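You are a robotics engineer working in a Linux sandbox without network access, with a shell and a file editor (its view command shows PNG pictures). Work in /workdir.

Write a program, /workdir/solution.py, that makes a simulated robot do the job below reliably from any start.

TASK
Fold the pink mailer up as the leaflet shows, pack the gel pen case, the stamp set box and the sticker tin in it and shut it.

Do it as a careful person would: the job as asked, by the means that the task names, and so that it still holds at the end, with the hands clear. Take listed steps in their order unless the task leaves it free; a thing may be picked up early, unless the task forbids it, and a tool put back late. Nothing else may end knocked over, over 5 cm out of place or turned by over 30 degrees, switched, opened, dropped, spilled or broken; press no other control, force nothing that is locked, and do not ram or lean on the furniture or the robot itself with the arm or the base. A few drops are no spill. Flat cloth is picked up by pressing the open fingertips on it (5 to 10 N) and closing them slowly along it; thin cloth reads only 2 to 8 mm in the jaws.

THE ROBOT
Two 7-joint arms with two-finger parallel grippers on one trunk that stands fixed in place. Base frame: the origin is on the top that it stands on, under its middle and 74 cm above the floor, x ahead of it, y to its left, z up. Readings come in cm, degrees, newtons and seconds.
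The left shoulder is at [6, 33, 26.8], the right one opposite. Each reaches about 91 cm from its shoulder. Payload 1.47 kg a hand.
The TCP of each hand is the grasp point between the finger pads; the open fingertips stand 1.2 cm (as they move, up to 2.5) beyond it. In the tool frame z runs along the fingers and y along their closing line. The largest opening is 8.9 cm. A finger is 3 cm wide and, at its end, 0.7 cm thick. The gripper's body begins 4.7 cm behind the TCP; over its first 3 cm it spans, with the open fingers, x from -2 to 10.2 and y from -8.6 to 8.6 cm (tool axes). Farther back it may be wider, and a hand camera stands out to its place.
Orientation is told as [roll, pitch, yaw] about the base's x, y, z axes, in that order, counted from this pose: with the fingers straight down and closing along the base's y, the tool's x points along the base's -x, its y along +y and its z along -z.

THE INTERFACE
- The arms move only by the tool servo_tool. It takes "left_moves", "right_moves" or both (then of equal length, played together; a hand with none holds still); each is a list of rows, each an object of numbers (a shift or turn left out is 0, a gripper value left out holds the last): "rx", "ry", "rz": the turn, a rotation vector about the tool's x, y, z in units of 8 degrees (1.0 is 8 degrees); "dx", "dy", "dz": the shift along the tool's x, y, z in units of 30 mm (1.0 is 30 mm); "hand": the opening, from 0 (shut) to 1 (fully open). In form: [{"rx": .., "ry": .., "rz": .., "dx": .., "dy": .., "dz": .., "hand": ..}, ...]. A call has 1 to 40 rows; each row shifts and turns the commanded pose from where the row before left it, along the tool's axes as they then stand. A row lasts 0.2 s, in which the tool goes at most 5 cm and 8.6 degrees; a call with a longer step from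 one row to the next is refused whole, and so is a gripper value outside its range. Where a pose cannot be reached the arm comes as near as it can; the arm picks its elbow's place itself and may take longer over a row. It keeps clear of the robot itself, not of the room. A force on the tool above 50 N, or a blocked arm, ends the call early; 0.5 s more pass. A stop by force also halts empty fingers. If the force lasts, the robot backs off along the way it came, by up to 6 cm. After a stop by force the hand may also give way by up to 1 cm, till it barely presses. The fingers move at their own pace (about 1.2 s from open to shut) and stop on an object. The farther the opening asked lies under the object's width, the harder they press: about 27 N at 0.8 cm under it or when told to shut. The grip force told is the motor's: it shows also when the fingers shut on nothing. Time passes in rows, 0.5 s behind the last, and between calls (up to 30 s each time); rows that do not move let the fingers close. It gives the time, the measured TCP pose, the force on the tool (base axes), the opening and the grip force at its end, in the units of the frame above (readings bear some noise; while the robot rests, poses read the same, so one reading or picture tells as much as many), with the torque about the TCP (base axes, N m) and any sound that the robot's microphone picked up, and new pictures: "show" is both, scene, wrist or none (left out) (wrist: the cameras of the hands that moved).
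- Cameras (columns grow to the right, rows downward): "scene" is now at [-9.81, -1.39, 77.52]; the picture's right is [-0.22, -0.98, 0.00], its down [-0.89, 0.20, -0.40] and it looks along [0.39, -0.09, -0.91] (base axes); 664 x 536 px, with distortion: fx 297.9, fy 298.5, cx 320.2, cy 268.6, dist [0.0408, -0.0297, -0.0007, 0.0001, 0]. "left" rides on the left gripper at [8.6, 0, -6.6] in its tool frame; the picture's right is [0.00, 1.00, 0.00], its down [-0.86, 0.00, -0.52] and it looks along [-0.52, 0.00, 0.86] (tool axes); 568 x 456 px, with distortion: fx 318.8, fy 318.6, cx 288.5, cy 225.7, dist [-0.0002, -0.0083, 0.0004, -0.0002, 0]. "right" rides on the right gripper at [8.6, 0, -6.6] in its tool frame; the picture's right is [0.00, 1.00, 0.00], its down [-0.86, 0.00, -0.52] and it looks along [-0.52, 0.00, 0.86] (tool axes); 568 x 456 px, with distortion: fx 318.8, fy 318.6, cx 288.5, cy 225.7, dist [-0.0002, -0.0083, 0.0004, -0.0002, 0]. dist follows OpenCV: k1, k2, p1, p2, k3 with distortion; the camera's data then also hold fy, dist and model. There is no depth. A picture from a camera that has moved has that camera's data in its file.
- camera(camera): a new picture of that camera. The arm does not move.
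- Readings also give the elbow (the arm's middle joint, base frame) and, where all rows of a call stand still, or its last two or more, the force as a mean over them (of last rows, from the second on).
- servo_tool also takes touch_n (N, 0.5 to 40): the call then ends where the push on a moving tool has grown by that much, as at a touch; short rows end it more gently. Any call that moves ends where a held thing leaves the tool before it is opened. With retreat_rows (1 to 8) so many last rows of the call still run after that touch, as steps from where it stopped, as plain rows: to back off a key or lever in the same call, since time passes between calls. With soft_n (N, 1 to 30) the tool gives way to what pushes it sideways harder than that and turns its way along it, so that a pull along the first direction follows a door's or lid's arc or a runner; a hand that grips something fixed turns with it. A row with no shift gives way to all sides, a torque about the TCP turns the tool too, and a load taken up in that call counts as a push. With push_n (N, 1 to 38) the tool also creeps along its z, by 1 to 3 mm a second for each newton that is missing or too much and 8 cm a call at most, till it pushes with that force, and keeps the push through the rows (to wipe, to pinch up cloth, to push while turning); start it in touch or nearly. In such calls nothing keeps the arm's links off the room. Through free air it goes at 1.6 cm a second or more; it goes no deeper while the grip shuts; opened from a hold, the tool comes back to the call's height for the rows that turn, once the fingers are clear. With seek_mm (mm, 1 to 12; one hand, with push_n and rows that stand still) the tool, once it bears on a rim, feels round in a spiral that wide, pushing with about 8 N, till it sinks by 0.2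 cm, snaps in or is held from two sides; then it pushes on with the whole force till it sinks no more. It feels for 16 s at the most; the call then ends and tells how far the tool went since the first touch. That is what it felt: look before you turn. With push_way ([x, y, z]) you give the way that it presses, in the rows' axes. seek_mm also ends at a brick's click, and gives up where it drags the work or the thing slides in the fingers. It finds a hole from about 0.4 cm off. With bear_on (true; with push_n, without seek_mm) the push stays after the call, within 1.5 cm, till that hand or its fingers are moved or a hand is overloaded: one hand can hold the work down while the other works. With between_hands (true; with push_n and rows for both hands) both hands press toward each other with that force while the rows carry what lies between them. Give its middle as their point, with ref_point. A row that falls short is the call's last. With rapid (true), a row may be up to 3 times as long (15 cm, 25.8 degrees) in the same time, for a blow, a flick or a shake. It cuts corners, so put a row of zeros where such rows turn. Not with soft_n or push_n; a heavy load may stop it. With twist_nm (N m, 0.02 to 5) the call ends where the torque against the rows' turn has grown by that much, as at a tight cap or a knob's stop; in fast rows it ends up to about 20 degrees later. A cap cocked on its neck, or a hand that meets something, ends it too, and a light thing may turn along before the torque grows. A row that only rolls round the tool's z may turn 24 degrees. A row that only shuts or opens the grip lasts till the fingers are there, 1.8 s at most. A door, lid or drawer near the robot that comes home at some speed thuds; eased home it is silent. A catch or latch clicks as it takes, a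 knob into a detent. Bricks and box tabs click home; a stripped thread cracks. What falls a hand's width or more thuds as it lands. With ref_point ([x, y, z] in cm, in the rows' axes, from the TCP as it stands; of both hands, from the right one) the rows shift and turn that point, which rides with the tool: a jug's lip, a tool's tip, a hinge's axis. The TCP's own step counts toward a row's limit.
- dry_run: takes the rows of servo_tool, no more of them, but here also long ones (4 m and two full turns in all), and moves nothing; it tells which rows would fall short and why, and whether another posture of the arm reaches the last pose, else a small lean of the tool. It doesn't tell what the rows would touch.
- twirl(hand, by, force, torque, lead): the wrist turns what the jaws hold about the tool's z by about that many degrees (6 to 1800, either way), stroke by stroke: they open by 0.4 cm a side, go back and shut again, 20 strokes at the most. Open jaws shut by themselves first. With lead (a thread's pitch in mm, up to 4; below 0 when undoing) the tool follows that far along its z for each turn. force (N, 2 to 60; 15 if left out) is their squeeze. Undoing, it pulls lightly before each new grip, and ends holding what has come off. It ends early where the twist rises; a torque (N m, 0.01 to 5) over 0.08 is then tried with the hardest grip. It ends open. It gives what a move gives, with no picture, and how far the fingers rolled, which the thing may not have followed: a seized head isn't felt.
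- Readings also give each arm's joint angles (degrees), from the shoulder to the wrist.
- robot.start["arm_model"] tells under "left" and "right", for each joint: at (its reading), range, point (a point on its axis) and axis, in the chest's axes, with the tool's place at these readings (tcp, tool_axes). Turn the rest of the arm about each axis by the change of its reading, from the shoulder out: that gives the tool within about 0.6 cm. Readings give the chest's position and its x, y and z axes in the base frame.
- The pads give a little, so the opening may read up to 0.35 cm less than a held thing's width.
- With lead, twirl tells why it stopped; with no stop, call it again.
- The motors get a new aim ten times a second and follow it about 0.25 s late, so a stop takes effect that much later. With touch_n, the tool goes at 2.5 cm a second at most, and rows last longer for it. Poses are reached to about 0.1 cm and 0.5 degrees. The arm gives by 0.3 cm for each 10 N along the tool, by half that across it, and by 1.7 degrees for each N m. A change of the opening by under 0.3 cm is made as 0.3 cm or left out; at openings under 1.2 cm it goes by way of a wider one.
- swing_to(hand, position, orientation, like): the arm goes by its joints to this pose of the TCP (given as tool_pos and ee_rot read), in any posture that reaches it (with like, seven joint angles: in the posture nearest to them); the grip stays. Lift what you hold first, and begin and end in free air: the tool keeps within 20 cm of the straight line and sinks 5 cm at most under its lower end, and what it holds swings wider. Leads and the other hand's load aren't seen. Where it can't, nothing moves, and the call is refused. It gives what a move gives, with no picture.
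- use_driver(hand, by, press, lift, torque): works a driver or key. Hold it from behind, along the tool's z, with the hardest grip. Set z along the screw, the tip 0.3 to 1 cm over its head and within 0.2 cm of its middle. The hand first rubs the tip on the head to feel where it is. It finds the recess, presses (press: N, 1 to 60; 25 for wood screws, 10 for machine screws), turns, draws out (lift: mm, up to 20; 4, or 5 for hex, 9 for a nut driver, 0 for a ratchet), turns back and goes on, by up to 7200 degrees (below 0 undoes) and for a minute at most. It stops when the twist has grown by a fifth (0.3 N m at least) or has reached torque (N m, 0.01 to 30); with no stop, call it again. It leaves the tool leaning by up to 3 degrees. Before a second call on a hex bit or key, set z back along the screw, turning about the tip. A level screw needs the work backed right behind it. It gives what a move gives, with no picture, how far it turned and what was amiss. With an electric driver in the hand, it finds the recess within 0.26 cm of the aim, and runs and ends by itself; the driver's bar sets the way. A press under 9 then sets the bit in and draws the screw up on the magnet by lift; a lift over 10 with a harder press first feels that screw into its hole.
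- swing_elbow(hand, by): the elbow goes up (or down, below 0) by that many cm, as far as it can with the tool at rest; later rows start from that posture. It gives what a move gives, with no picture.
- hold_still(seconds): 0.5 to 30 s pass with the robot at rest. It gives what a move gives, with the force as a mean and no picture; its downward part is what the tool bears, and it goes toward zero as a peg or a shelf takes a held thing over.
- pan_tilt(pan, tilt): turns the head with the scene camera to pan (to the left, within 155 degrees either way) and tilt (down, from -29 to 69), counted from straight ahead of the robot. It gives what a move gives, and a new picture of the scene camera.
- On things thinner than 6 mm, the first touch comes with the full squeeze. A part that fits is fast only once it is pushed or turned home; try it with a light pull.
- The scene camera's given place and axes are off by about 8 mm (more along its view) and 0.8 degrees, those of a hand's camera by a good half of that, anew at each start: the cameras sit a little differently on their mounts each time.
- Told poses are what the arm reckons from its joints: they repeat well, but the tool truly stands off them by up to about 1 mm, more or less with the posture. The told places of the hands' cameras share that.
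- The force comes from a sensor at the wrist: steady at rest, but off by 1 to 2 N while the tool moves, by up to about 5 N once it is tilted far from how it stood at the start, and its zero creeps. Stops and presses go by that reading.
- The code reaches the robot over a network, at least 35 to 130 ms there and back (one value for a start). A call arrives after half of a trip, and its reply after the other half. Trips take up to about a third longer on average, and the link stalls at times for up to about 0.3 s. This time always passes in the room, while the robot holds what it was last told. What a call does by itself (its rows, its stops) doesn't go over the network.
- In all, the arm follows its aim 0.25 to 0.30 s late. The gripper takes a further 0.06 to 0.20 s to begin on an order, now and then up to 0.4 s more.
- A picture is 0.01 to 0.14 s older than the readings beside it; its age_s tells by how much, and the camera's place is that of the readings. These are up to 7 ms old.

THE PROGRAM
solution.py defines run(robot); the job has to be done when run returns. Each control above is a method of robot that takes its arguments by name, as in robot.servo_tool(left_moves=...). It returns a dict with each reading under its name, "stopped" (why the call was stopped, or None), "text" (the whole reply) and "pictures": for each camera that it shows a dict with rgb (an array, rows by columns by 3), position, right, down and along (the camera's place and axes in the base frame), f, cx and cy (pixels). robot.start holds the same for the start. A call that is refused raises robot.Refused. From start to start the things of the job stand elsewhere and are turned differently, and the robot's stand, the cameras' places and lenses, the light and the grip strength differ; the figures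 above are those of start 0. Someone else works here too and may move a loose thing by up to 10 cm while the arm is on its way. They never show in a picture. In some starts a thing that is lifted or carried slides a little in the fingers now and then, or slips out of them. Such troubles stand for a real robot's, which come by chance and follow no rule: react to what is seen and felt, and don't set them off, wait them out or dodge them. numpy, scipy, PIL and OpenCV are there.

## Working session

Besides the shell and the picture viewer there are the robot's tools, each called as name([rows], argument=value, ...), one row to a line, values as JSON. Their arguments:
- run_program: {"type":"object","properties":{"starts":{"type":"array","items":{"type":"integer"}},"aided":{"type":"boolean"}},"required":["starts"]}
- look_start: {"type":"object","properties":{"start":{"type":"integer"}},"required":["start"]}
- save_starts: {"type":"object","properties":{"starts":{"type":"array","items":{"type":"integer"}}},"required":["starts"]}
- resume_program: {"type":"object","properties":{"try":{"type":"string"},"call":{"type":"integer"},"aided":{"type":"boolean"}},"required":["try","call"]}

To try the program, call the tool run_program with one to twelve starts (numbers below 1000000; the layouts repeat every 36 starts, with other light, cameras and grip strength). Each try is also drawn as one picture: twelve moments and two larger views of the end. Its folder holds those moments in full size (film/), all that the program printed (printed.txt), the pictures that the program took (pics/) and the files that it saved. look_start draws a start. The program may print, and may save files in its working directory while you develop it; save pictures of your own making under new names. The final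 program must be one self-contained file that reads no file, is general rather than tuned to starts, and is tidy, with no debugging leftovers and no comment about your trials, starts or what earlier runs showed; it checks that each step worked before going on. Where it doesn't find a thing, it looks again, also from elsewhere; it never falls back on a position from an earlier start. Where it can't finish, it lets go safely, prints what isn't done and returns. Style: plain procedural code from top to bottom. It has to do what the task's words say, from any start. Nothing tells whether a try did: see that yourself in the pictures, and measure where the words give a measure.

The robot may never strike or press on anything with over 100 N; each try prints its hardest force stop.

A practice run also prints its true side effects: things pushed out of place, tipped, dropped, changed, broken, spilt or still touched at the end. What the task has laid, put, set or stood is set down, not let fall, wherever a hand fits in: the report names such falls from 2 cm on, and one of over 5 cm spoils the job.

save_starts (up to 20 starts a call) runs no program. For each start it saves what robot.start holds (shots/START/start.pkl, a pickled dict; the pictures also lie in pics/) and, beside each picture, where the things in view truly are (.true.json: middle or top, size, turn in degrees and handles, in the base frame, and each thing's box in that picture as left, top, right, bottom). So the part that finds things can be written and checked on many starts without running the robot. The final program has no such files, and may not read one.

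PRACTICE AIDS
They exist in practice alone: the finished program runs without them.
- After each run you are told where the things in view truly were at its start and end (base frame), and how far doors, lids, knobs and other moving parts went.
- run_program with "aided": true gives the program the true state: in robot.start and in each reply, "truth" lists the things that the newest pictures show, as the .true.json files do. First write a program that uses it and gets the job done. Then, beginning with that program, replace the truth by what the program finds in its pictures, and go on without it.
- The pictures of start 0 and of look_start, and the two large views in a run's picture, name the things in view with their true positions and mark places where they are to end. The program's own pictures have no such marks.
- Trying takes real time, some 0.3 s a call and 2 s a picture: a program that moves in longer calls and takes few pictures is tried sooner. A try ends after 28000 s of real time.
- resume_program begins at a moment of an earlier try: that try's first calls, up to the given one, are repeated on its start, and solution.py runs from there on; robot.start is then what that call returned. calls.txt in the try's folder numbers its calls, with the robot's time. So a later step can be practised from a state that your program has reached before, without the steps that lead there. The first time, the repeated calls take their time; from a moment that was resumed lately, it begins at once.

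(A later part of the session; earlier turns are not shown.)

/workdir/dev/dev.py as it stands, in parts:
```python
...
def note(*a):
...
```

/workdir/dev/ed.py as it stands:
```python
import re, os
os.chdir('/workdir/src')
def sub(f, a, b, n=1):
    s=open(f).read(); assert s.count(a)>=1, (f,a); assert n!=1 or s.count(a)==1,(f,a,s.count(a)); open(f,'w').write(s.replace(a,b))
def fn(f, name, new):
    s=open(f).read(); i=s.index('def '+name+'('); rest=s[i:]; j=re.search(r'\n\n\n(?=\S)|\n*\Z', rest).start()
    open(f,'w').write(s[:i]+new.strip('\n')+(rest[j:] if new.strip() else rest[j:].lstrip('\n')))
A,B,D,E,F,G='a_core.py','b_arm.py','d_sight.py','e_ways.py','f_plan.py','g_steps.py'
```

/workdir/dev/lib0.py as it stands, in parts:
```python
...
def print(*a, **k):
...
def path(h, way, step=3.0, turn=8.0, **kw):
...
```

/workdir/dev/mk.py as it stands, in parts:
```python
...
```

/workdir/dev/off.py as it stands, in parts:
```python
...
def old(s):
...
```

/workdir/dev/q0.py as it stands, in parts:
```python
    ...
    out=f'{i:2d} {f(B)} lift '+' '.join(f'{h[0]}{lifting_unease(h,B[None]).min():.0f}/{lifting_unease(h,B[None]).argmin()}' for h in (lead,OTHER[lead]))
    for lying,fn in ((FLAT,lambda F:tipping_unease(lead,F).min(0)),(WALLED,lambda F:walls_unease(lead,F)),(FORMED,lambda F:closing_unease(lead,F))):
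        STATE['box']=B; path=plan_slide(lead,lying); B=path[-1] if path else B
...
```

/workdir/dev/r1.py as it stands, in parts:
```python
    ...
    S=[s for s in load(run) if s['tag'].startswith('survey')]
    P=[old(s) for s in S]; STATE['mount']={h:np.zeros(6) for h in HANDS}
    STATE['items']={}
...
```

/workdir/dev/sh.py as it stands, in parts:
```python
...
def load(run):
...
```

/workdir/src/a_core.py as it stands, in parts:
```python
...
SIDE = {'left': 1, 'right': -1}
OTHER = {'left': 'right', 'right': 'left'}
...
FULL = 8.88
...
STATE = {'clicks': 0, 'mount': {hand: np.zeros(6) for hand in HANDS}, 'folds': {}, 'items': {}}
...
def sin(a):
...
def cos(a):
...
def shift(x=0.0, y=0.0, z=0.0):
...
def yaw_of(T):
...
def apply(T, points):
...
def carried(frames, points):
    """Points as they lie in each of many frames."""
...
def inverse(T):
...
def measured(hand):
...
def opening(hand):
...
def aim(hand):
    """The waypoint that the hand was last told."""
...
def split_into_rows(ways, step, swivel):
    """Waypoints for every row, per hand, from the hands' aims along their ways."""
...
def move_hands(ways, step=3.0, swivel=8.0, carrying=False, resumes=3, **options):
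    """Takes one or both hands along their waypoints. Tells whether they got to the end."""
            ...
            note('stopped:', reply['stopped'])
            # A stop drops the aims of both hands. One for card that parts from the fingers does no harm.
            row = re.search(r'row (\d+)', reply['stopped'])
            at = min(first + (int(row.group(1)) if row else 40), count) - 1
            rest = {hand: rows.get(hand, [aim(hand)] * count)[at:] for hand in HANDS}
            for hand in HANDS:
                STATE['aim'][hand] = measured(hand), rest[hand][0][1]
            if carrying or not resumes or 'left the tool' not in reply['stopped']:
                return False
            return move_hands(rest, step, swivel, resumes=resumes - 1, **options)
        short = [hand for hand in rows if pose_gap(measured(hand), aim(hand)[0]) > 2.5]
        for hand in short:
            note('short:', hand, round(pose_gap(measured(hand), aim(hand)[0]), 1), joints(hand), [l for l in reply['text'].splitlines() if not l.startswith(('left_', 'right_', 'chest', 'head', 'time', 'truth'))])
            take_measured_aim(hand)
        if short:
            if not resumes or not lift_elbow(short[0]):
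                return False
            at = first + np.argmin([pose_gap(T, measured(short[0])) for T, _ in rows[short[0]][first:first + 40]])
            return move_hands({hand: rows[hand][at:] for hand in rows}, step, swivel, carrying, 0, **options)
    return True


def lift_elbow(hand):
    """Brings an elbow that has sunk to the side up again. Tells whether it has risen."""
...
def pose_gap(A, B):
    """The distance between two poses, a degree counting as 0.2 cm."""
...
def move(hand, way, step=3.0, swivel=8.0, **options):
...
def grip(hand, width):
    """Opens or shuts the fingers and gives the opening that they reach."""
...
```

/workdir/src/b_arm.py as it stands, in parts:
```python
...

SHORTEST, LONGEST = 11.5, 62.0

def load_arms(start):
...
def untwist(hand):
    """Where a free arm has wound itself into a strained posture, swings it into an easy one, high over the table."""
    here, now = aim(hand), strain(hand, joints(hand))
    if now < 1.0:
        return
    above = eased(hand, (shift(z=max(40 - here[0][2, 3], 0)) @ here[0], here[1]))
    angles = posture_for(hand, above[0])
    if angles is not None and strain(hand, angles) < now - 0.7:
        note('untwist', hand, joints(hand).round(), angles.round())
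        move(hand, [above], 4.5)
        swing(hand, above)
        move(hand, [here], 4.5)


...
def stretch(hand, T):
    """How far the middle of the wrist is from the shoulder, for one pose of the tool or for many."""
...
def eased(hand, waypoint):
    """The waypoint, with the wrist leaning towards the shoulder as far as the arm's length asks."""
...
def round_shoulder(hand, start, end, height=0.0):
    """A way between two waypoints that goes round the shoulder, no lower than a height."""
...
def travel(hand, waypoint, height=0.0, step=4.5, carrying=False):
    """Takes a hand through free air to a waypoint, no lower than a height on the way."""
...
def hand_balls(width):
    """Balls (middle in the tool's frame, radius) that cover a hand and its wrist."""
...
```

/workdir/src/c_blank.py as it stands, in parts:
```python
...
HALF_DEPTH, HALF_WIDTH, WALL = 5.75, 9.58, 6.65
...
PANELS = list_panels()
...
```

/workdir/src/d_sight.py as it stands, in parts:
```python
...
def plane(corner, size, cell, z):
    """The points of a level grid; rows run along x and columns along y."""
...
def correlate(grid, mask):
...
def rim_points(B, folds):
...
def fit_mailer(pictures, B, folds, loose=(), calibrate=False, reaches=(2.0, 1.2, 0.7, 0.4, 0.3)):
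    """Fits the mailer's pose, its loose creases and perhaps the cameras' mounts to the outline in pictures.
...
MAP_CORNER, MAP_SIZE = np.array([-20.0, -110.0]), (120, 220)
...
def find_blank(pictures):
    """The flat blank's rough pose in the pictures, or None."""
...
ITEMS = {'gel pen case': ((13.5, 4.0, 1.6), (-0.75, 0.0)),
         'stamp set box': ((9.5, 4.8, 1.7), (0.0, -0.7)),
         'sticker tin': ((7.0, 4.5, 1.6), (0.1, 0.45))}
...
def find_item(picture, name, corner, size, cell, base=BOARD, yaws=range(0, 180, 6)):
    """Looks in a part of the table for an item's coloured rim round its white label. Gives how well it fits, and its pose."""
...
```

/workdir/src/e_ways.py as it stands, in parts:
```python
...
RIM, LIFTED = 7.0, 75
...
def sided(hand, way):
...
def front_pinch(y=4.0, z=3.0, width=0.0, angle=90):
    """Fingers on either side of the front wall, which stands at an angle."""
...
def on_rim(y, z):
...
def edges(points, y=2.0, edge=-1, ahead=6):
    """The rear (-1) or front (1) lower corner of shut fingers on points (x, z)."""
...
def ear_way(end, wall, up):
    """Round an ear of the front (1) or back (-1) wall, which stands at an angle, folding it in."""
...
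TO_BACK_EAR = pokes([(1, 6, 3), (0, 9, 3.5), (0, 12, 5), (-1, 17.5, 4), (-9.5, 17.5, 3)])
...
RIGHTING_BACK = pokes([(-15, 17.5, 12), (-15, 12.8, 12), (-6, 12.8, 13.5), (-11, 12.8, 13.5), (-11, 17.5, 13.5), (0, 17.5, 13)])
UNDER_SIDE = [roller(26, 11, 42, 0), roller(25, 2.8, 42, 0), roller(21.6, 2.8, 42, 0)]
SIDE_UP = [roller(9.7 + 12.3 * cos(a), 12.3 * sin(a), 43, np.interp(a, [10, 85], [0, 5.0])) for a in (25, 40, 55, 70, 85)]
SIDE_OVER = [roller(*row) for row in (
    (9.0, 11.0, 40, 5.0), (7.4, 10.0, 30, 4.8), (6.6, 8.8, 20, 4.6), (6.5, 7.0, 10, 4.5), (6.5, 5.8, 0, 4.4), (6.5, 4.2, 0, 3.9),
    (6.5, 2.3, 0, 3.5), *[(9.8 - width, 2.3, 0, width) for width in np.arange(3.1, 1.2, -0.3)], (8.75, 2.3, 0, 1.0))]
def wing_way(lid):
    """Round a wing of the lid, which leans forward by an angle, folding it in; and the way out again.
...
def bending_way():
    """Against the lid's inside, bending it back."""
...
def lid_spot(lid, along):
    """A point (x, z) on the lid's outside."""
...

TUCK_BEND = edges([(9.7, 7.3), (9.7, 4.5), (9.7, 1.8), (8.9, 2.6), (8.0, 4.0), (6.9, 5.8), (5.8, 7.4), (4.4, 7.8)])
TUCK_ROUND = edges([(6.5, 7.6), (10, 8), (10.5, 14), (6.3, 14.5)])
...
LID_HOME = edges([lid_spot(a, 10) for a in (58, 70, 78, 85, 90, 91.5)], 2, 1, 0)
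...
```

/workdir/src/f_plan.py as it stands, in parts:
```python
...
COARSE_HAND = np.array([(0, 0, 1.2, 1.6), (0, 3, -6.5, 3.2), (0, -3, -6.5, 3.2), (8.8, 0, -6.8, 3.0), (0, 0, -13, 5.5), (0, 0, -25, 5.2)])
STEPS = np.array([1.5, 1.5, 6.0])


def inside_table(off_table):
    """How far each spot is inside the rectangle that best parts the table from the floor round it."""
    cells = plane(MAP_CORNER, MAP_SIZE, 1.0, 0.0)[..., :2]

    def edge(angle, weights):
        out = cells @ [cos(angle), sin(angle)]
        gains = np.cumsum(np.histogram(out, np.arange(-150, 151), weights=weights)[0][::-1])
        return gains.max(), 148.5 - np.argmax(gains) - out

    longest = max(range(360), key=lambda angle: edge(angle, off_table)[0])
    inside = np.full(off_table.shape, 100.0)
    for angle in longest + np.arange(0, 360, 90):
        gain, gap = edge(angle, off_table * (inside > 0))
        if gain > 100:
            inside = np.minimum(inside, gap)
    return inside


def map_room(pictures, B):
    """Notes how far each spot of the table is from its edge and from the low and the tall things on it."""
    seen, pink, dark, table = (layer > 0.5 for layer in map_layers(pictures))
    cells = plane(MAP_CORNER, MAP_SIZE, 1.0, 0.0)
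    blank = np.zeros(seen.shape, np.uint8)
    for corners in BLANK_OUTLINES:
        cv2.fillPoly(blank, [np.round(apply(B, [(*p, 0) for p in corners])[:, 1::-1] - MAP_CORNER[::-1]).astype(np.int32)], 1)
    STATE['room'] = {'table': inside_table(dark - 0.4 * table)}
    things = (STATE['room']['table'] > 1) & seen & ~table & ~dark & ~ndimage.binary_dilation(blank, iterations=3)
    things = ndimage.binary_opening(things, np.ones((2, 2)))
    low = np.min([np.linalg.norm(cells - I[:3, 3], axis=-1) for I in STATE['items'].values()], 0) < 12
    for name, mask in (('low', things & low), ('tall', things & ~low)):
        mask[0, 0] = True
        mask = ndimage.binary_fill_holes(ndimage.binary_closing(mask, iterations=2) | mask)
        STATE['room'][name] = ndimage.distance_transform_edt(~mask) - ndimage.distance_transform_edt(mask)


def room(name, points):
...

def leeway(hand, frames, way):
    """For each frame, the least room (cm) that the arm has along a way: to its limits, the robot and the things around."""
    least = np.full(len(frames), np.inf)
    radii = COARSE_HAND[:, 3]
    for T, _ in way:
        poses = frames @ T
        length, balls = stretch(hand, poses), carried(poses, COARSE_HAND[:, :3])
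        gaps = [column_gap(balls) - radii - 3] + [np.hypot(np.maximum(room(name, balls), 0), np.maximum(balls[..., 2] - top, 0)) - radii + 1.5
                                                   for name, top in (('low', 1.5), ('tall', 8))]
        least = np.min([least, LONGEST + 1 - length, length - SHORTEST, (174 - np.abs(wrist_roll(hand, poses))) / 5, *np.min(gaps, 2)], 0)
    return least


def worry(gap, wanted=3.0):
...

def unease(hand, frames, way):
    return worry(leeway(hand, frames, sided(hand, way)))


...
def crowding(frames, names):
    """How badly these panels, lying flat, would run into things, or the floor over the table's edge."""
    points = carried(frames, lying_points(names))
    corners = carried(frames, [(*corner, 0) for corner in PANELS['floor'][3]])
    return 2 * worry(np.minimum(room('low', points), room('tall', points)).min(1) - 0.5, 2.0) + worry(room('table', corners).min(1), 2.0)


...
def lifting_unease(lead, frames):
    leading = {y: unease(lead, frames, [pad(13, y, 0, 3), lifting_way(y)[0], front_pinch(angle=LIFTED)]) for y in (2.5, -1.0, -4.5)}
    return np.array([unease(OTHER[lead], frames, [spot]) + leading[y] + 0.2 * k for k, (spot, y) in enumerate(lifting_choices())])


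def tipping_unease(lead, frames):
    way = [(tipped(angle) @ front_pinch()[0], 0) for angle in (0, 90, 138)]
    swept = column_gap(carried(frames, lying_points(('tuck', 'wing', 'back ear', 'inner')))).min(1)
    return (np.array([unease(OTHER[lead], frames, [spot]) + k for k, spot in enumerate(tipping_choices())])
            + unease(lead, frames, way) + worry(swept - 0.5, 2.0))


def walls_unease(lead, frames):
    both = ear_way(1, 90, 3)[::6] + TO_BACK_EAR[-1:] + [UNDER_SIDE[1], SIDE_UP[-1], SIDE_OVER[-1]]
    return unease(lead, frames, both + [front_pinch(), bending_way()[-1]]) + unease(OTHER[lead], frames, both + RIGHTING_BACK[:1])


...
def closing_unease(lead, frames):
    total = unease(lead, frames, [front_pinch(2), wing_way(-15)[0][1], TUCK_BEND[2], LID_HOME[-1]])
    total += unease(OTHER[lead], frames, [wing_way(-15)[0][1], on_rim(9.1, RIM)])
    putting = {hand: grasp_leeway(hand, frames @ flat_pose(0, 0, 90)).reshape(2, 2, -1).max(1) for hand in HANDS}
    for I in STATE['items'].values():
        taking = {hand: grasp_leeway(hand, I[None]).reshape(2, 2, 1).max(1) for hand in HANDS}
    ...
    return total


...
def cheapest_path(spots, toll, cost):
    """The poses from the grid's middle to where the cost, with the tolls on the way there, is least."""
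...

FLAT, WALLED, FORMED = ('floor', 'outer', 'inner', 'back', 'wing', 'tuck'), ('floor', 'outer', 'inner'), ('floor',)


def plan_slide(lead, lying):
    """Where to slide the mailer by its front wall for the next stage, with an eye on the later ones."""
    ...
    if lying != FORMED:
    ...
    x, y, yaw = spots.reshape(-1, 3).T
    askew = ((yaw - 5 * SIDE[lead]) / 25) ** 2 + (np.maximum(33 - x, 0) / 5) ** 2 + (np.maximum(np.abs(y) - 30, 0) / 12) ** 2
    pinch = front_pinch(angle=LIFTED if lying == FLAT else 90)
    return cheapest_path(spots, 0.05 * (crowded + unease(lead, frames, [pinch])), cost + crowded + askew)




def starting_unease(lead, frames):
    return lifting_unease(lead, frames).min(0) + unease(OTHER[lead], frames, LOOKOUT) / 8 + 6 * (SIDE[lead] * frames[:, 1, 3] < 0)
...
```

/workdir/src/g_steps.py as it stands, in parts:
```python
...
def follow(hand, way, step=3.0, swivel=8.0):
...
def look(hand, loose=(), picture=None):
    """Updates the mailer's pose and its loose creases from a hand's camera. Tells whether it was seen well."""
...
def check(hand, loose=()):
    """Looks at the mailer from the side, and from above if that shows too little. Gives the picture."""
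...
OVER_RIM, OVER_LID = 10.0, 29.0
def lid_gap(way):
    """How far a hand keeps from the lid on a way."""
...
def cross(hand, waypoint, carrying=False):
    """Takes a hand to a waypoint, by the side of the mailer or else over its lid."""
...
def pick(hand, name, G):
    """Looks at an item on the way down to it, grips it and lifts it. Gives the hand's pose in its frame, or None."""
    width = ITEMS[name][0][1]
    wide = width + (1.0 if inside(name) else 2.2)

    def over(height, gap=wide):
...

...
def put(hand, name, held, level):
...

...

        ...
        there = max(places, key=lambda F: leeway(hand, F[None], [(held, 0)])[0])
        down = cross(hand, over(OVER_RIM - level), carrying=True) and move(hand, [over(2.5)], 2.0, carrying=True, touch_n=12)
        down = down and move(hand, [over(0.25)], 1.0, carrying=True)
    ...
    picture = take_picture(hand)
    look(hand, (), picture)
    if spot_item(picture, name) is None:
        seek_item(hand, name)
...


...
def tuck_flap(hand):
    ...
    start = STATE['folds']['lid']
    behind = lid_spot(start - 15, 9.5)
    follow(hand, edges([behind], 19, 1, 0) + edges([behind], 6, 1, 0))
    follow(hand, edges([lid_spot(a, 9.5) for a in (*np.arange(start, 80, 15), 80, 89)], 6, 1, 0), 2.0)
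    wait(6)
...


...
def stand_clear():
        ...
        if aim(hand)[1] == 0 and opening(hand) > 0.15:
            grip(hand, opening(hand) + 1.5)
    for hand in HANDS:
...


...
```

View /workdir/runs/074_start15/film.png

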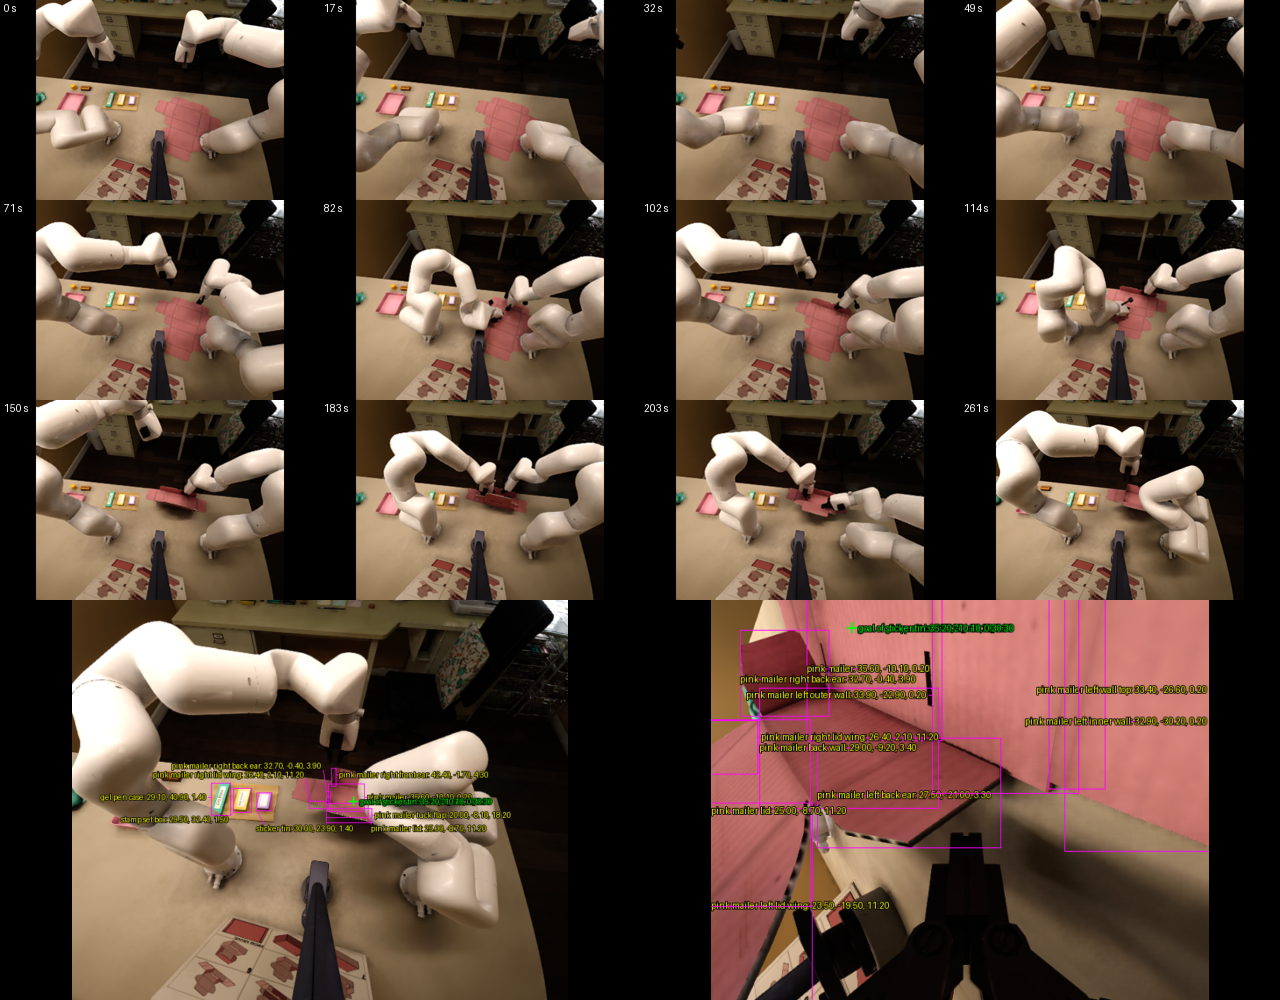

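```bash
cd /workdir/dev; cat > /tmp/p.py <<'E'
exec(open('/workdir/dev/ed.py').read())
sub(A,'''            if not resumes or not lift_elbow(short[0]):
                return False
            at = first + np.argmin([pose_gap(T, measured(short[0])) for T, _ in rows[short[0]][first:first + 40]])
            return move_hands({hand: rows[hand][at:] for hand in rows}, step, swivel, carrying, 0, **options)
''','''            return False
''')
fn(A,'lift_elbow','')
sub(B,'SHORTEST, LONGEST = 11.5, 62.0','SHORTEST, LONGEST = 14.5, 62.0')
sub(B,'if now < 1.0:','if now < 0.7:')
sub(B,'< now - 0.7:','< now - 0.45:')
sub(F,'def leeway(hand, frames, way):','def leeway(hand, frames, way, shortest=SHORTEST):')
sub(F,'length - SHORTEST,','length - shortest,')
sub(F,'''def unease(hand, frames, way):
    return worry(leeway(hand, frames, sided(hand, way)))''','''def unease(hand, frames, way, shortest=SHORTEST):
    return worry(leeway(hand, frames, sided(hand, way), shortest))''')
sub(F,"+ unease(lead, frames, way) + worry(swept","+ unease(lead, frames, way, UPRIGHT_SHORTEST) + worry(swept")
sub(B,'SHORTEST, LONGEST = 14.5, 62.0','SHORTEST, UPRIGHT_SHORTEST, LONGEST = 14.5, 11.5, 62.0')
sub(F,"front_pinch(angle=LIFTED)]) for y in","front_pinch(angle=LIFTED)], UPRIGHT_SHORTEST) for y in")
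fn(F,'walls_unease','''def walls_unease(lead, frames):
    both = ear_way(1, 90, 3)[::6] + TO_BACK_EAR[-1:] + ear_way(-1, 80, 1.5)[::6] + [UNDER_SIDE[1], SIDE_UP[-1], SIDE_OVER[-1]]
    return unease(lead, frames, both + [front_pinch(), bending_way()[-1]]) + unease(OTHER[lead], frames, both + RIGHTING_BACK[:2])
''')
sub(F,'''    total = unease(lead, frames, [front_pinch(2), wing_way(-15)[0][1], TUCK_BEND[2], LID_HOME[-1]])
    total += unease(OTHER[lead], frames, [wing_way(-15)[0][1], on_rim(9.1, RIM)])
''','''    wing = [wing_way(-20)[0][k] for k in (1, 2, -1)]
    total = unease(lead, frames, wing + [front_pinch(2), *behind_lid(-20), TUCK_BEND[2], LID_HOME[-1]])
    total += unease(OTHER[lead], frames, wing + [on_rim(9.1, RIM)])
''')
sub(E,'''TUCK_BEND =''','''def behind_lid(lid):
    return [edges([lid_spot(lid - 15, 9.5)], y, 1, 0)[0] for y in (19, 6)]


TUCK_BEND =''')
sub(G,'''    behind = lid_spot(start - 15, 9.5)
    follow(hand, edges([behind], 19, 1, 0) + edges([behind], 6, 1, 0))
''','''    follow(hand, behind_lid(start))
''')
sub(F,"askew = ((yaw - 5 * SIDE[lead]) / 25) ** 2 +","askew = (yaw / 25) ** 2 +")
sub(F,"cheapest_path(spots, 0.05 * (crowded + unease(lead, frames, [pinch])), cost + crowded + askew)\n\n\n\n\n","cheapest_path(spots, 0.05 * (crowded + unease(lead, frames, [pinch], UPRIGHT_SHORTEST)), cost + crowded + askew)\n\n\n")
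E
python3 /tmp/p.py; (python3 q0.py 0 1 2 4 5 7 8 9 10 12 13 14 15 16 17 > /tmp/a.txt &  python3 q0.py 18 20 21 22 23 24 25 26 27 28 29 31 32 33 34 35 > /tmp/b.txt; wait); cat /tmp/a.txt /tmp/b.txt
```

```text
 0 ( 29 -28  35) lift r1/1 l47/0 | ( 42 -22  -1) p 1.3 u  0 c  0 |      stay     p 0.0 u  1 c  0 |      stay     p 0.0 u  0 c  0 15s
 1 ( 34 -19  -6) lift r0/0 l4/10 | ( 40 -19  -0) p 0.5 u  0 c  2 | ( 39 -23  -0) p 0.3 u  0 c  0 |      stay     p 0.0 u  0 c  0 29s
 2 ( 30 -11  35) lift r0/0 l16/7 | ( 42 -20  -1) p 1.2 u  0 c  0 |      stay     p 0.0 u  0 c  0 |      stay     p 0.0 u  0 c  0 30s
 4 ( 26 -30   4) lift r0/0 l3/16 | ( 37 -50  -2) p 1.7 u  2 c  0 | ( 35 -36  -2) p 1.0 u  0 c  0 |      stay     p 0.0 u  0 c  0 21s
 5 ( 30 -32  23) lift r0/1 l15/6 | ( 42 -23  -7) p 1.2 u  0 c  0 |      stay     p 0.0 u  0 c  0 |      stay     p 0.0 u  0 c  0 16s
 7 ( 37 -55  14) lift r3/13 l1193/6 | ( 43 -45  -4) p 1.0 u  0 c  0 | ( 43 -30  -4) p 1.0 u  0 c  0 |      stay     p 0.0 u  1 c  0 12s
 8 ( 29 -22 -17) lift r0/0 l141/13 | ( 41 -22  -5) p 0.9 u  0 c  0 |      stay     p 0.0 u  0 c  0 |      stay     p 0.0 u  0 c  0 10s
 9 ( 40 -24   7) lift r0/0 l34/6 | ( 26 -57 -23) p37.2 u 23 c 44 | ( 28 -38  -5) p 1.6 u  1 c  0 |      stay     p 0.0 u  3 c  0 10s
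10 ( 25 -18 -34) lift r0/0 l133/17 | ( 37 -12   2) p 1.2 u  0 c  0 | ( 36 -25  -4) p 1.0 u  0 c  0 |      stay     p 0.0 u  1 c  0 10s
12 ( 26 -23 -34) lift r0/0 l421/17 | ( 30 -14 -28) p 0.8 u  5 c  1 | ( 33 -28   2) p 1.2 u  0 c  0 |      stay     p 0.0 u  1 c  0 10s
13 ( 20 -22  -2) lift r0/0 l117/13 | ( 30 -55 -14) p 2.6 u  5 c  0 | ( 32 -34  -2) p 1.5 u  0 c  0 |      stay     p 0.0 u  1 c  0 10s
14 ( 38  20  21) lift l0/0 r143/7 | ( 41  20   3) p 0.4 u  0 c  0 |      stay     p 0.0 u  0 c  0 |      stay     p 0.0 u  0 c  0 10s
15 ( 24 -19 -14) lift r0/0 l255/13 | ( 34  -8  -2) p 1.1 u  0 c  0 | ( 34 -26  -2) p 1.2 u  0 c  0 |      stay     p 0.0 u  0 c  0 13s
16 ( 28 -55  -8) lift r1/4 l1388/6 | ( 40 -48  -2) p 1.0 u  1 c  0 | ( 40 -30 -20) p 1.5 u  0 c  3 | ( 36 -48   4) p 1.5 u  1 c  0 20s
17 ( 34 -48 -35) lift r0/0 l1556/1 | ( 40 -49  -5) p 0.7 u  1 c  0 | ( 34 -36 -17) p 1.2 u  2 c  1 |      stay     p 0.0 u  0 c  0 14s
18 ( 31 -28  -1) lift r0/0 l40/16 | ( 42 -21  -1) p 0.9 u  0 c  0 |      stay     p 0.0 u  2 c  0 |      stay     p 0.0 u  0 c  0 22s
20 ( 30 -26  22) lift r0/0 l6/0 | ( 41 -20  -2) p 1.0 u  0 c  0 |      stay     p 0.0 u  0 c  0 |      stay     p 0.0 u  0 c  0 29s
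21 ( 26 -21 -28) lift r0/0 l368/6 | ( 30  -9 -10) p 1.3 u  5 c  3 | ( 30 -33   2) p 1.9 u  0 c  0 |      stay     p 0.0 u 24 c  0 31s
22 ( 24 -16  31) lift r0/1 l47/1 | ( 37 -16   1) p 1.2 u  3 c  1 | ( 36 -26   1) p 0.7 u  0 c  0 |      stay     p 0.0 u  0 c  0 18s
23 ( 23 -31  32) lift r11/13 l30/0 | ( 37 -49   2) p 1.7 u  2 c  0 | ( 35 -36   2) p 0.9 u  0 c  0 |      stay     p 0.0 u  0 c  0 14s
24 ( 28 -29  31) lift r1/4 l30/0 | ( 40 -25 -11) p 1.3 u  4 c  2 | ( 39 -28  -5) p 0.3 u  0 c  0 |      stay     p 0.0 u  0 c  0 11s
25 ( 31 -20   4) lift r0/0 l1/4 | ( 37 -17   4) p 0.7 u  4 c  2 | ( 36 -26  -2) p 0.7 u  0 c  0 |      stay     p 0.0 u  0 c  0 10s
26 ( 28 -27  39) lift r1/4 l18/0 | ( 35 -11  -9) p 1.7 u  0 c  1 | ( 35 -26  -3) p 1.2 u  0 c  0 |      stay     p 0.0 u  2 c  0 10s
27 ( 33 -27  -8) lift r0/0 l115/1 | ( 35 -12  -8) p 1.4 u  3 c  3 | ( 33 -29  -2) p 1.3 u  0 c  0 |      stay     p 0.0 u  2 c  0 10s
28 ( 36 -36  37) lift r0/1 l43/6 | ( 38 -45   7) p 0.9 u  2 c  0 | ( 39 -33 -11) p 1.0 u  2 c  0 |      stay     p 0.0 u  0 c  0 10s
29 ( 28 -53 -14) lift r1/4 l1352/6 | ( 41 -44   4) p 1.3 u  1 c  0 | ( 35 -43  16) p 0.7 u 76 c  3 | ( 35 -38   4) p 0.4 u  0 c  0 10s
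31 ( 34 -25 -30) lift r0/0 l464/10 | ( 40 -19   0) p 1.0 u  0 c  3 | ( 39 -24   0) p 0.3 u  0 c  0 |      stay     p 0.0 u  0 c  0 11s
32 ( 40 -24  -1) lift r0/0 l121/1 | ( 43 -22   5) p 0.4 u  1 c  1 |      stay     p 0.0 u  1 c  0 | ( 43 -24  -1) p 0.2 u  0 c  0 17s
33 ( 25 -24 -36) lift r0/0 l448/17 | ( 42 -20   0) p 1.4 u  0 c  0 |      stay     p 0.0 u  1 c  0 |      stay     p 0.0 u  0 c  0 19s
34 ( 30 -20 -25) lift r0/0 l319/6 | ( 38 -20  -1) p 0.9 u  5 c  3 | ( 37 -24  -1) p 0.3 u  0 c  0 |      stay     p 0.0 u  0 c  0 14s
35 ( 25 -30  15) lift r0/1 l5/1 | ( 35 -50  -3) p 1.8 u  2 c  0 | ( 35 -34  -3) p 1.1 u  0 c  0 |      stay     p 0.0 u  0 c  0 16s
```

```bash
cd /workdir/dev; cat > /tmp/p.py <<'E'
exec(open('/workdir/dev/ed.py').read())
s=open(F).read()
line="FLAT, WALLED, FORMED = ('floor', 'outer', 'inner', 'back', 'wing', 'tuck'), ('floor', 'outer', 'inner'), ('floor',)\n\n\n"
assert line in s
s=s.replace(line,'')
s=s.replace("STEPS = np.array([1.5, 1.5, 6.0])\n","""STEPS = np.array([1.5, 1.5, 6.0])
# For each stage: the panels that lie flat, and how far forward the floor needs the table under it.
FLAT, WALLED, FORMED = ('floor', 'outer', 'inner', 'back', 'wing', 'tuck'), ('floor', 'outer', 'inner'), ('floor',)
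BORNE = {FLAT: 0.0, WALLED: 3.5, FORMED: 4.5}
""")
s=s.replace("corners = carried(frames, [(*corner, 0) for corner in PANELS['floor'][3]])","corners = carried(frames, both_halves_3d)".replace("both_halves_3d","[(x, y, 0) for x in (-HALF_DEPTH, BORNE[names]) for y in (-HALF_WIDTH, HALF_WIDTH)]"))
open(F,'w').write(s)
E
python3 /tmp/p.py; cat > q3.py <<'E'
# plans from real survey pictures
from off import *
import pickle
V=pickle.load(open('surveys.pkl','rb'))
f=lambda B:f'({B[0,3]:3.0f} {B[1,3]:3.0f} {yaw_of(B):3.0f})'
for i in map(int,sys.argv[1:]):
    P=[old(s) for s in V[i][:4]]; st=pickle.load(open(f'../shots/{i}/start.pkl','rb')); STATE['reply']=st; load_arms(st)
    STATE['items']={n:max((find_item(p,n,MAP_CORNER,MAP_SIZE,0.4) for p in P),key=lambda f:f[0])[1] for n in ITEMS}
    B=fit_mailer(P,find_blank(P),{})[0]; map_room(P,B); t=time.time(); lead='right' if B[1,3]<0 else 'left'
    out=f'{i:2d} e{room("table",np.array([[30.,-20,0]]))[0]+30:.0f} {f(B)}'
    for lying,fn in ((FLAT,lambda F:tipping_unease(lead,F).min(0)),(WALLED,lambda F:walls_unease(lead,F)),(FORMED,lambda F:closing_unease(lead,F))):
        STATE['box']=B; path=plan_slide(lead,lying); B=path[-1] if path else B
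        out+=f" | {f(B) if path else '     stay    '} p{STATE['planned'][0]:4.1f} u{fn(B[None])[0]:3.0f} c{crowding(B[None],lying)[0]:3.0f}"
    print(out,f'{time.time()-t:.0f}s',flush=True)
E
export OMP_NUM_THREADS=1; (python3 q3.py 1 2 4 5 8 9 > /tmp/a.txt &  python3 q3.py 10 12 13 15 6 19 11 > /tmp/b.txt; wait); cat /tmp/a.txt /tmp/b.txt
```

```text
 1 e50 ( 34 -19  -6) | ( 40 -17  -6) p 0.4 u  0 c  0 |      stay     p 0.0 u  0 c  0 |      stay     p 0.0 u  1 c  0 24s
 2 e50 ( 30 -11  35) | ( 42 -19  -1) p 1.2 u  0 c  0 |      stay     p 0.0 u  0 c  0 |      stay     p 0.0 u  0 c  0 16s
 4 e44 ( 26 -30   4) | ( 41 -22  -8) p 1.3 u  0 c  0 | ( 38 -27  -2) p 0.5 u  0 c  0 |      stay     p 0.0 u  0 c  0 15s
 5 e50 ( 30 -32  23) | ( 45 -30   5) p 1.2 u  0 c  0 | ( 43 -30   5) p 0.1 u  0 c  0 |      stay     p 0.0 u  0 c  1 12s
 8 e48 ( 29 -21 -17) | ( 41 -21  -5) p 0.9 u  0 c  0 |      stay     p 0.0 u  0 c  0 |      stay     p 0.0 u  0 c  0 12s
 9 e50 ( 40 -24   7) | ( 43 -21   1) p 0.3 u  0 c  0 |      stay     p 0.0 u  0 c  0 |      stay     p 0.0 u  0 c  0 14s
10 e44 ( 24 -17 -34) | ( 41 -19  -4) p 1.3 u  0 c  0 | ( 38 -25   2) p 0.7 u  0 c  0 |      stay     p 0.0 u  2 c  2 14s
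12 e44 ( 26 -23 -33) | ( 41 -20  -3) p 1.3 u  0 c  0 | ( 38 -23  -3) p 0.4 u  0 c  0 |      stay     p 0.0 u  0 c  1 18s
13 e40 ( 20 -22  -3) | ( 37 -13  -9) p 1.4 u  1 c  0 | ( 34 -28   3) p 1.3 u  0 c  0 |      stay     p 0.0 u  1 c  1 15s
15 e22 ( 24 -18 -14) | (  6 -42  22) p 3.7 u  3 c  0 | (-18 -42  16) p 2.2 u  7 c  0 | (-11 -42   4) p 0.6 u 31 c  0 15s
 6 e18 ( 20   9  40) | (  3 -24  -2) p 7.4 u 65 c  0 | (-13 -44  22) p 4.5 u 11 c  0 | (-15 -38  28) p 0.5 u 17 c  0 9s
19 e60 ( 43 -58  -3) | ( 48 -50   3) p 0.7 u  1 c  0 | ( 54 -23  -3) p 2.0 u  9 c  0 | ( 51 -13  21) p 1.0 u  5 c  1 14s
11 e33 ( 17 -16 -45) | ( 31  -7  21) p 6.6 u  4 c  3 | ( 29  26  -9) p 2.7 u  1 c  0 |      stay     p 0.0 u  3 c  0 14s
```

```bash
cd /workdir/dev; sed -i 's/P=\[old(s) for s in S\]; STATE/P=[old(s) for s in S[:4]]; STATE/' r1.py; python3 r1.py 072_start15 060_start6 060_start19 060_start11 060_start3 069_start1
```

```text
(no output)
```

View /workdir/v/a.png

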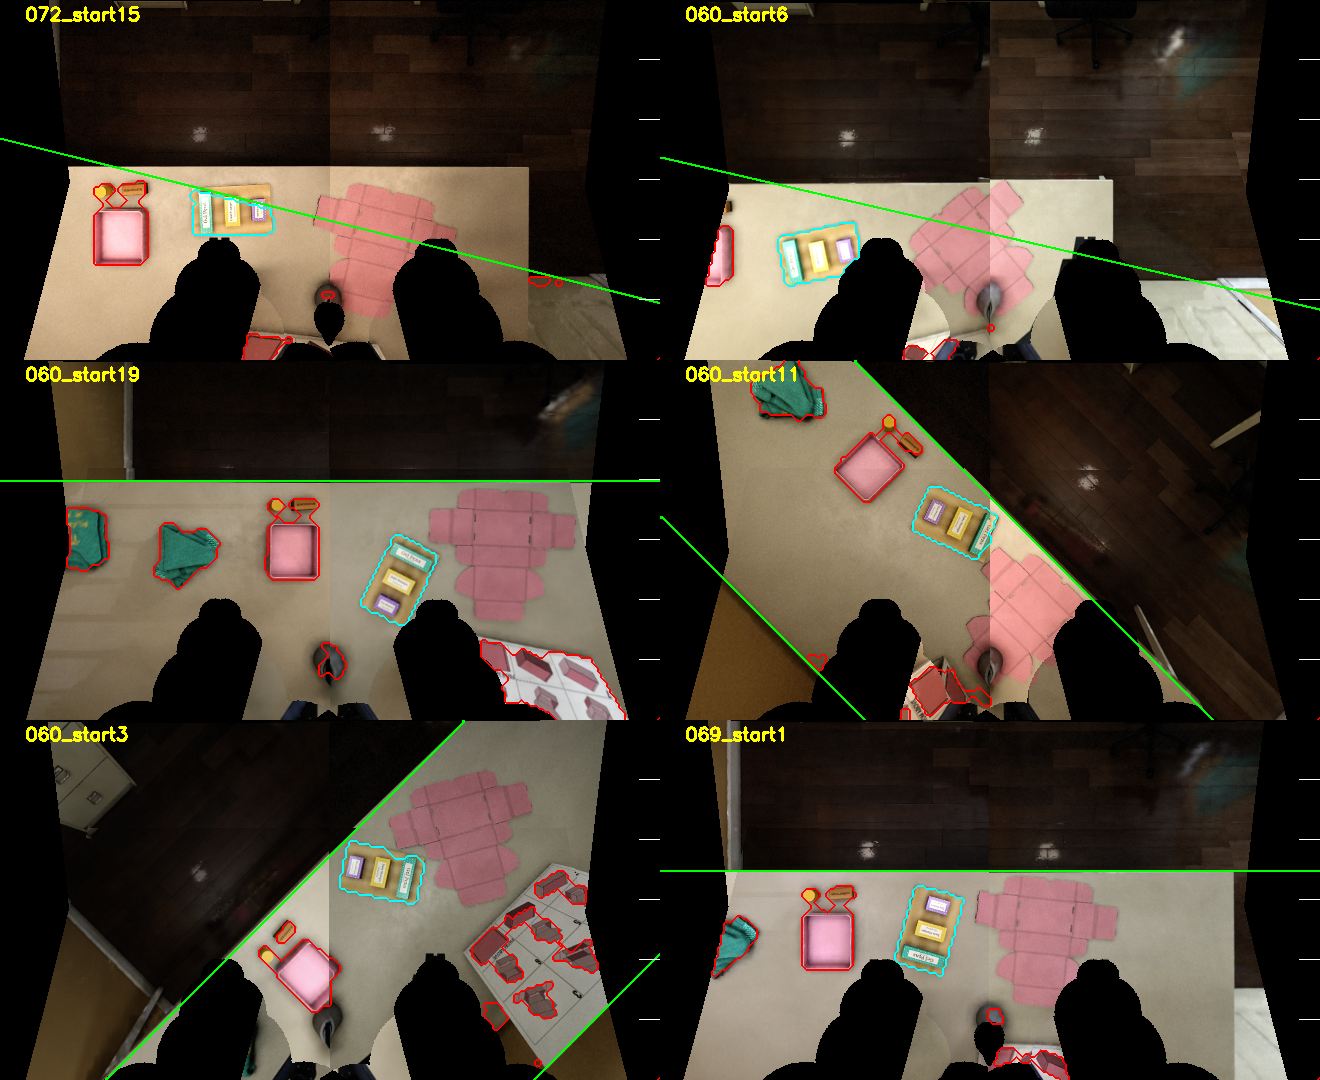

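```bash
cd /workdir/dev; cat > /tmp/p.py <<'E'
exec(open('/workdir/dev/ed.py').read())
fn(F,'inside_table','''def inside_table(dark):
    """How far each spot is inside the table's edges. They are square to each other, and the dark floor shows beyond them."""
    cells = plane(MAP_CORNER, MAP_SIZE, 1.0, 0.0)[..., :2]

    def edge(angle, floor):
        out = cells @ [cos(angle), sin(angle)]
        steps = np.correlate(np.histogram(out[floor], np.arange(0.5, 120))[0], np.repeat([-1, 1], 4))
        return steps.max(), np.argmax(steps) + 4.0 - out

    longest = max(range(360), key=lambda angle: edge(angle, dark)[0])
    inside = np.full(dark.shape, 100.0)
    for angle in longest + np.arange(0, 360, 90):
        step, gap = edge(angle, dark & (inside > 1))
        if step > 50:
            inside = np.minimum(inside, gap)
    return inside
''')
sub(F,'inside_table(dark - 0.4 * table)','inside_table(dark)')
E
python3 /tmp/p.py; python3 r1.py 072_start15 060_start6 060_start19 060_start11 060_start3 072_start13
```

```text
(no output)
```

View /workdir/v/a.png

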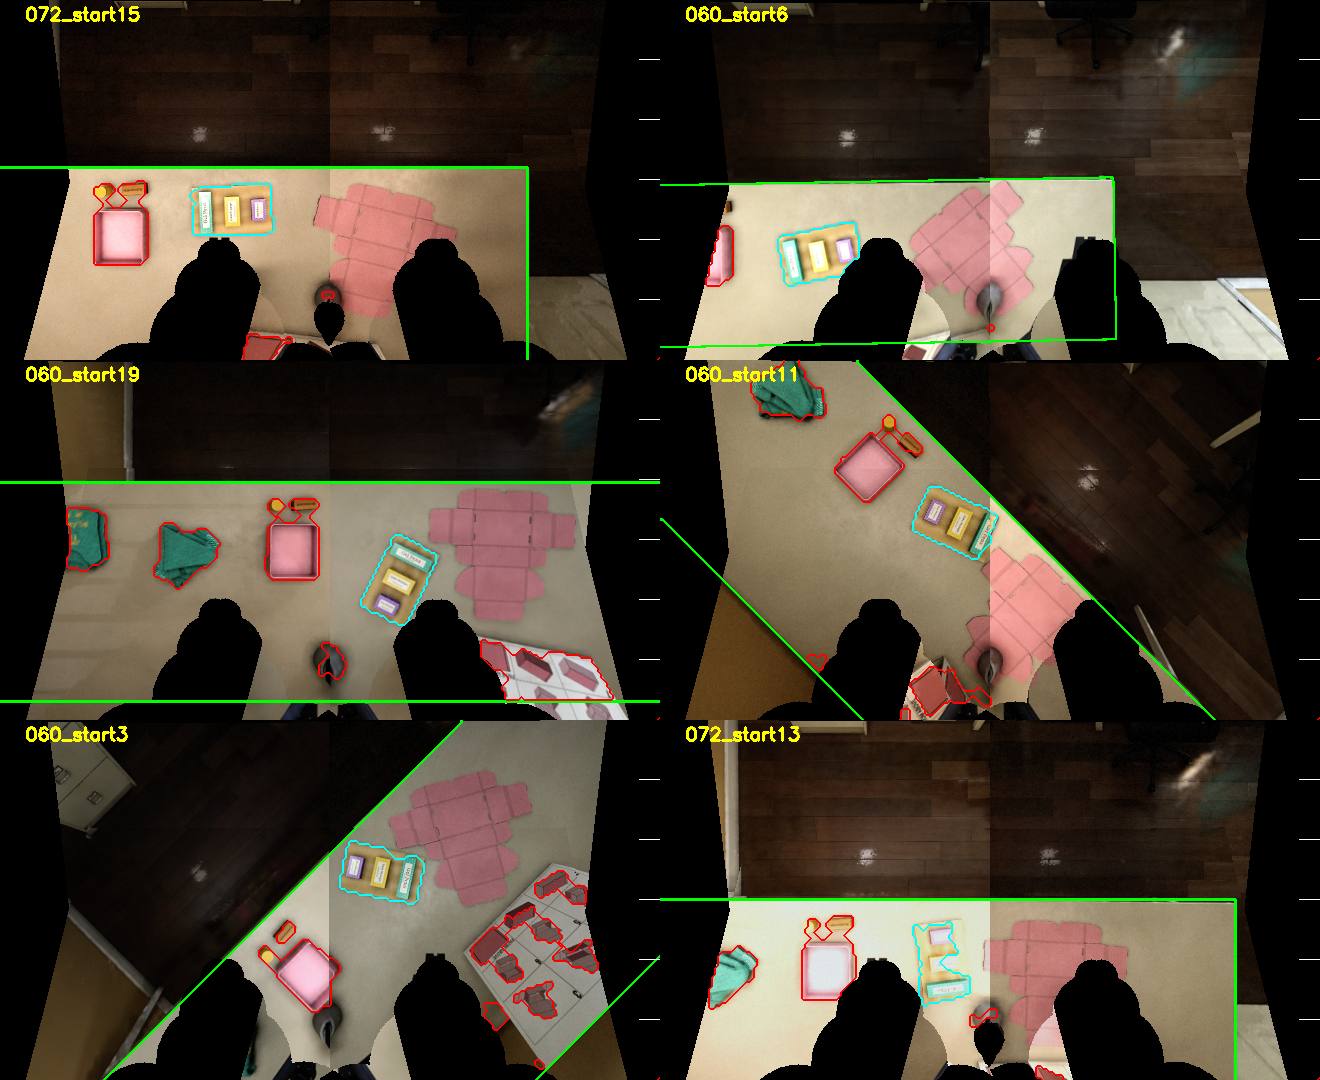

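```bash
cd /workdir/dev; cat > /tmp/p.py <<'E'
exec(open('/workdir/dev/ed.py').read())
sub(F,'inside_table(dark)}','inside_table(dark & (cells[..., 0] > -5))}')
fn(G,'lid_gap','''def lid_gap(way, load):
    """How far a hand keeps from the lid on a way, with a load of this length in its fingers."""
    points = rim_points(STATE['box'], STATE['folds'])[:, 0]
    points = points[points[:, 2] > RIM + 1]
    gaps = []
    for T, width in way:
        balls = np.vstack([hand_balls(width), [(x * max(load / 2 - 1.5, 0), 0, 1.5, 2.8 * bool(load)) for x in (-1, 0, 1)]])
        gaps.append(np.min(np.linalg.norm(apply(T, balls[:, :3])[:, None] - points, axis=-1) - balls[:, 3:]))
    return min(gaps)
''')
fn(G,'cross','''def cross(hand, waypoint, load=0.0):
    """Takes a hand to a waypoint, by the side of the mailer or else over its lid."""
    here, B = aim(hand), STATE['box']
    ends = apply(inverse(B), [here[0][:3, 3], waypoint[0][:3, 3]])
    inner = np.argmin(np.linalg.norm(ends[:, :2], axis=1))
    T, width = (here, waypoint)[inner]
    asides = [[eased(hand, (B @ shift(x, y * np.sign(ends[1 - inner, 1])) @ inverse(B) @ T, width))] for x, y in ((1, 20), (3, 27))]
    for stops in [[]] + asides:
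        way = sum((round_shoulder(hand, a, b) for a, b in zip([here] + stops, stops + [waypoint])), [])
        rows = split_into_rows({hand: way}, 2.0, 10.0)[hand]
        clear = lid_gap(rows, load) > min(3.0, lid_gap([here, waypoint], load) - 0.5)
        if clear and stretch(hand, np.array([T for T, _ in rows])).min() > UPRIGHT_SHORTEST:
            note('  cross low', len(stops), round(lid_gap(rows, load), 1))
            if move(hand, way, 3.5, 8.4, carrying=bool(load)) or STATE['reply']['stopped']:
                return not STATE['reply']['stopped']
            break
    note('  cross high')
    return travel(hand, waypoint, OVER_LID, 3.5, bool(load))
''')
sub(G,"""    width = ITEMS[name][0][1]

    def over(height, aside=0.0):""","""    length, width, _ = ITEMS[name][0]

    def over(height, aside=0.0):""")
sub(G,"cross(hand, over(OVER_RIM - level), carrying=True)","cross(hand, over(OVER_RIM - level), length)")
sub(G,"""    look(hand, (), picture)
    if spot_item""","""    if not look(hand, (), picture):
        check(hand, ('lid',))
    if spot_item""")
sub(G,"grip(hand, opening(hand) + 1.5)","grip(hand, min(opening(hand) + 2.5, FULL))")
E
python3 /tmp/p.py; export OMP_NUM_THREADS=1; (python3 q3.py 15 6 > /tmp/a.txt &  python3 mock.py 0 13 14 7 > /tmp/b.txt; wait); cat /tmp/a.txt /tmp/b.txt; python3 mk.py
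```

```text
15 e44 ( 24 -18 -14) | ( 40 -20  -2) p 1.2 u  0 c  0 | ( 37 -24  -2) p 0.4 u  0 c  0 |      stay     p 0.0 u  0 c  0 17s
 6 e40 ( 20   9  40) | ( 38  13  10) p 1.7 u  0 c  3 | ( 32  25 -14) p 2.4 u  0 c  0 | ( 33  25  -2) p 0.3 u  3 c  1 16s
0 ( 29 -28  35) -> ( 44 -26   5) 396s rrr 010010010 raise_front.lift_front - hands -2 []
13 ( 20 -22  -2) -> ( 33 -27   4) 404s rrr 000000000 fake_calibrate r col -7; raise_front.lift_front - hands -3; raise_back.tip_floor r near -1 []
14 ( 38  20  21) -> ( 41  20   3) 394s lll 000000000 raise_front.lift_front - hands -3 []
7 ( 37 -55  14) -> ( 45 -28  -4) 405s rrr HH01H0110 raise_front.lift_front - hands -0 []
```

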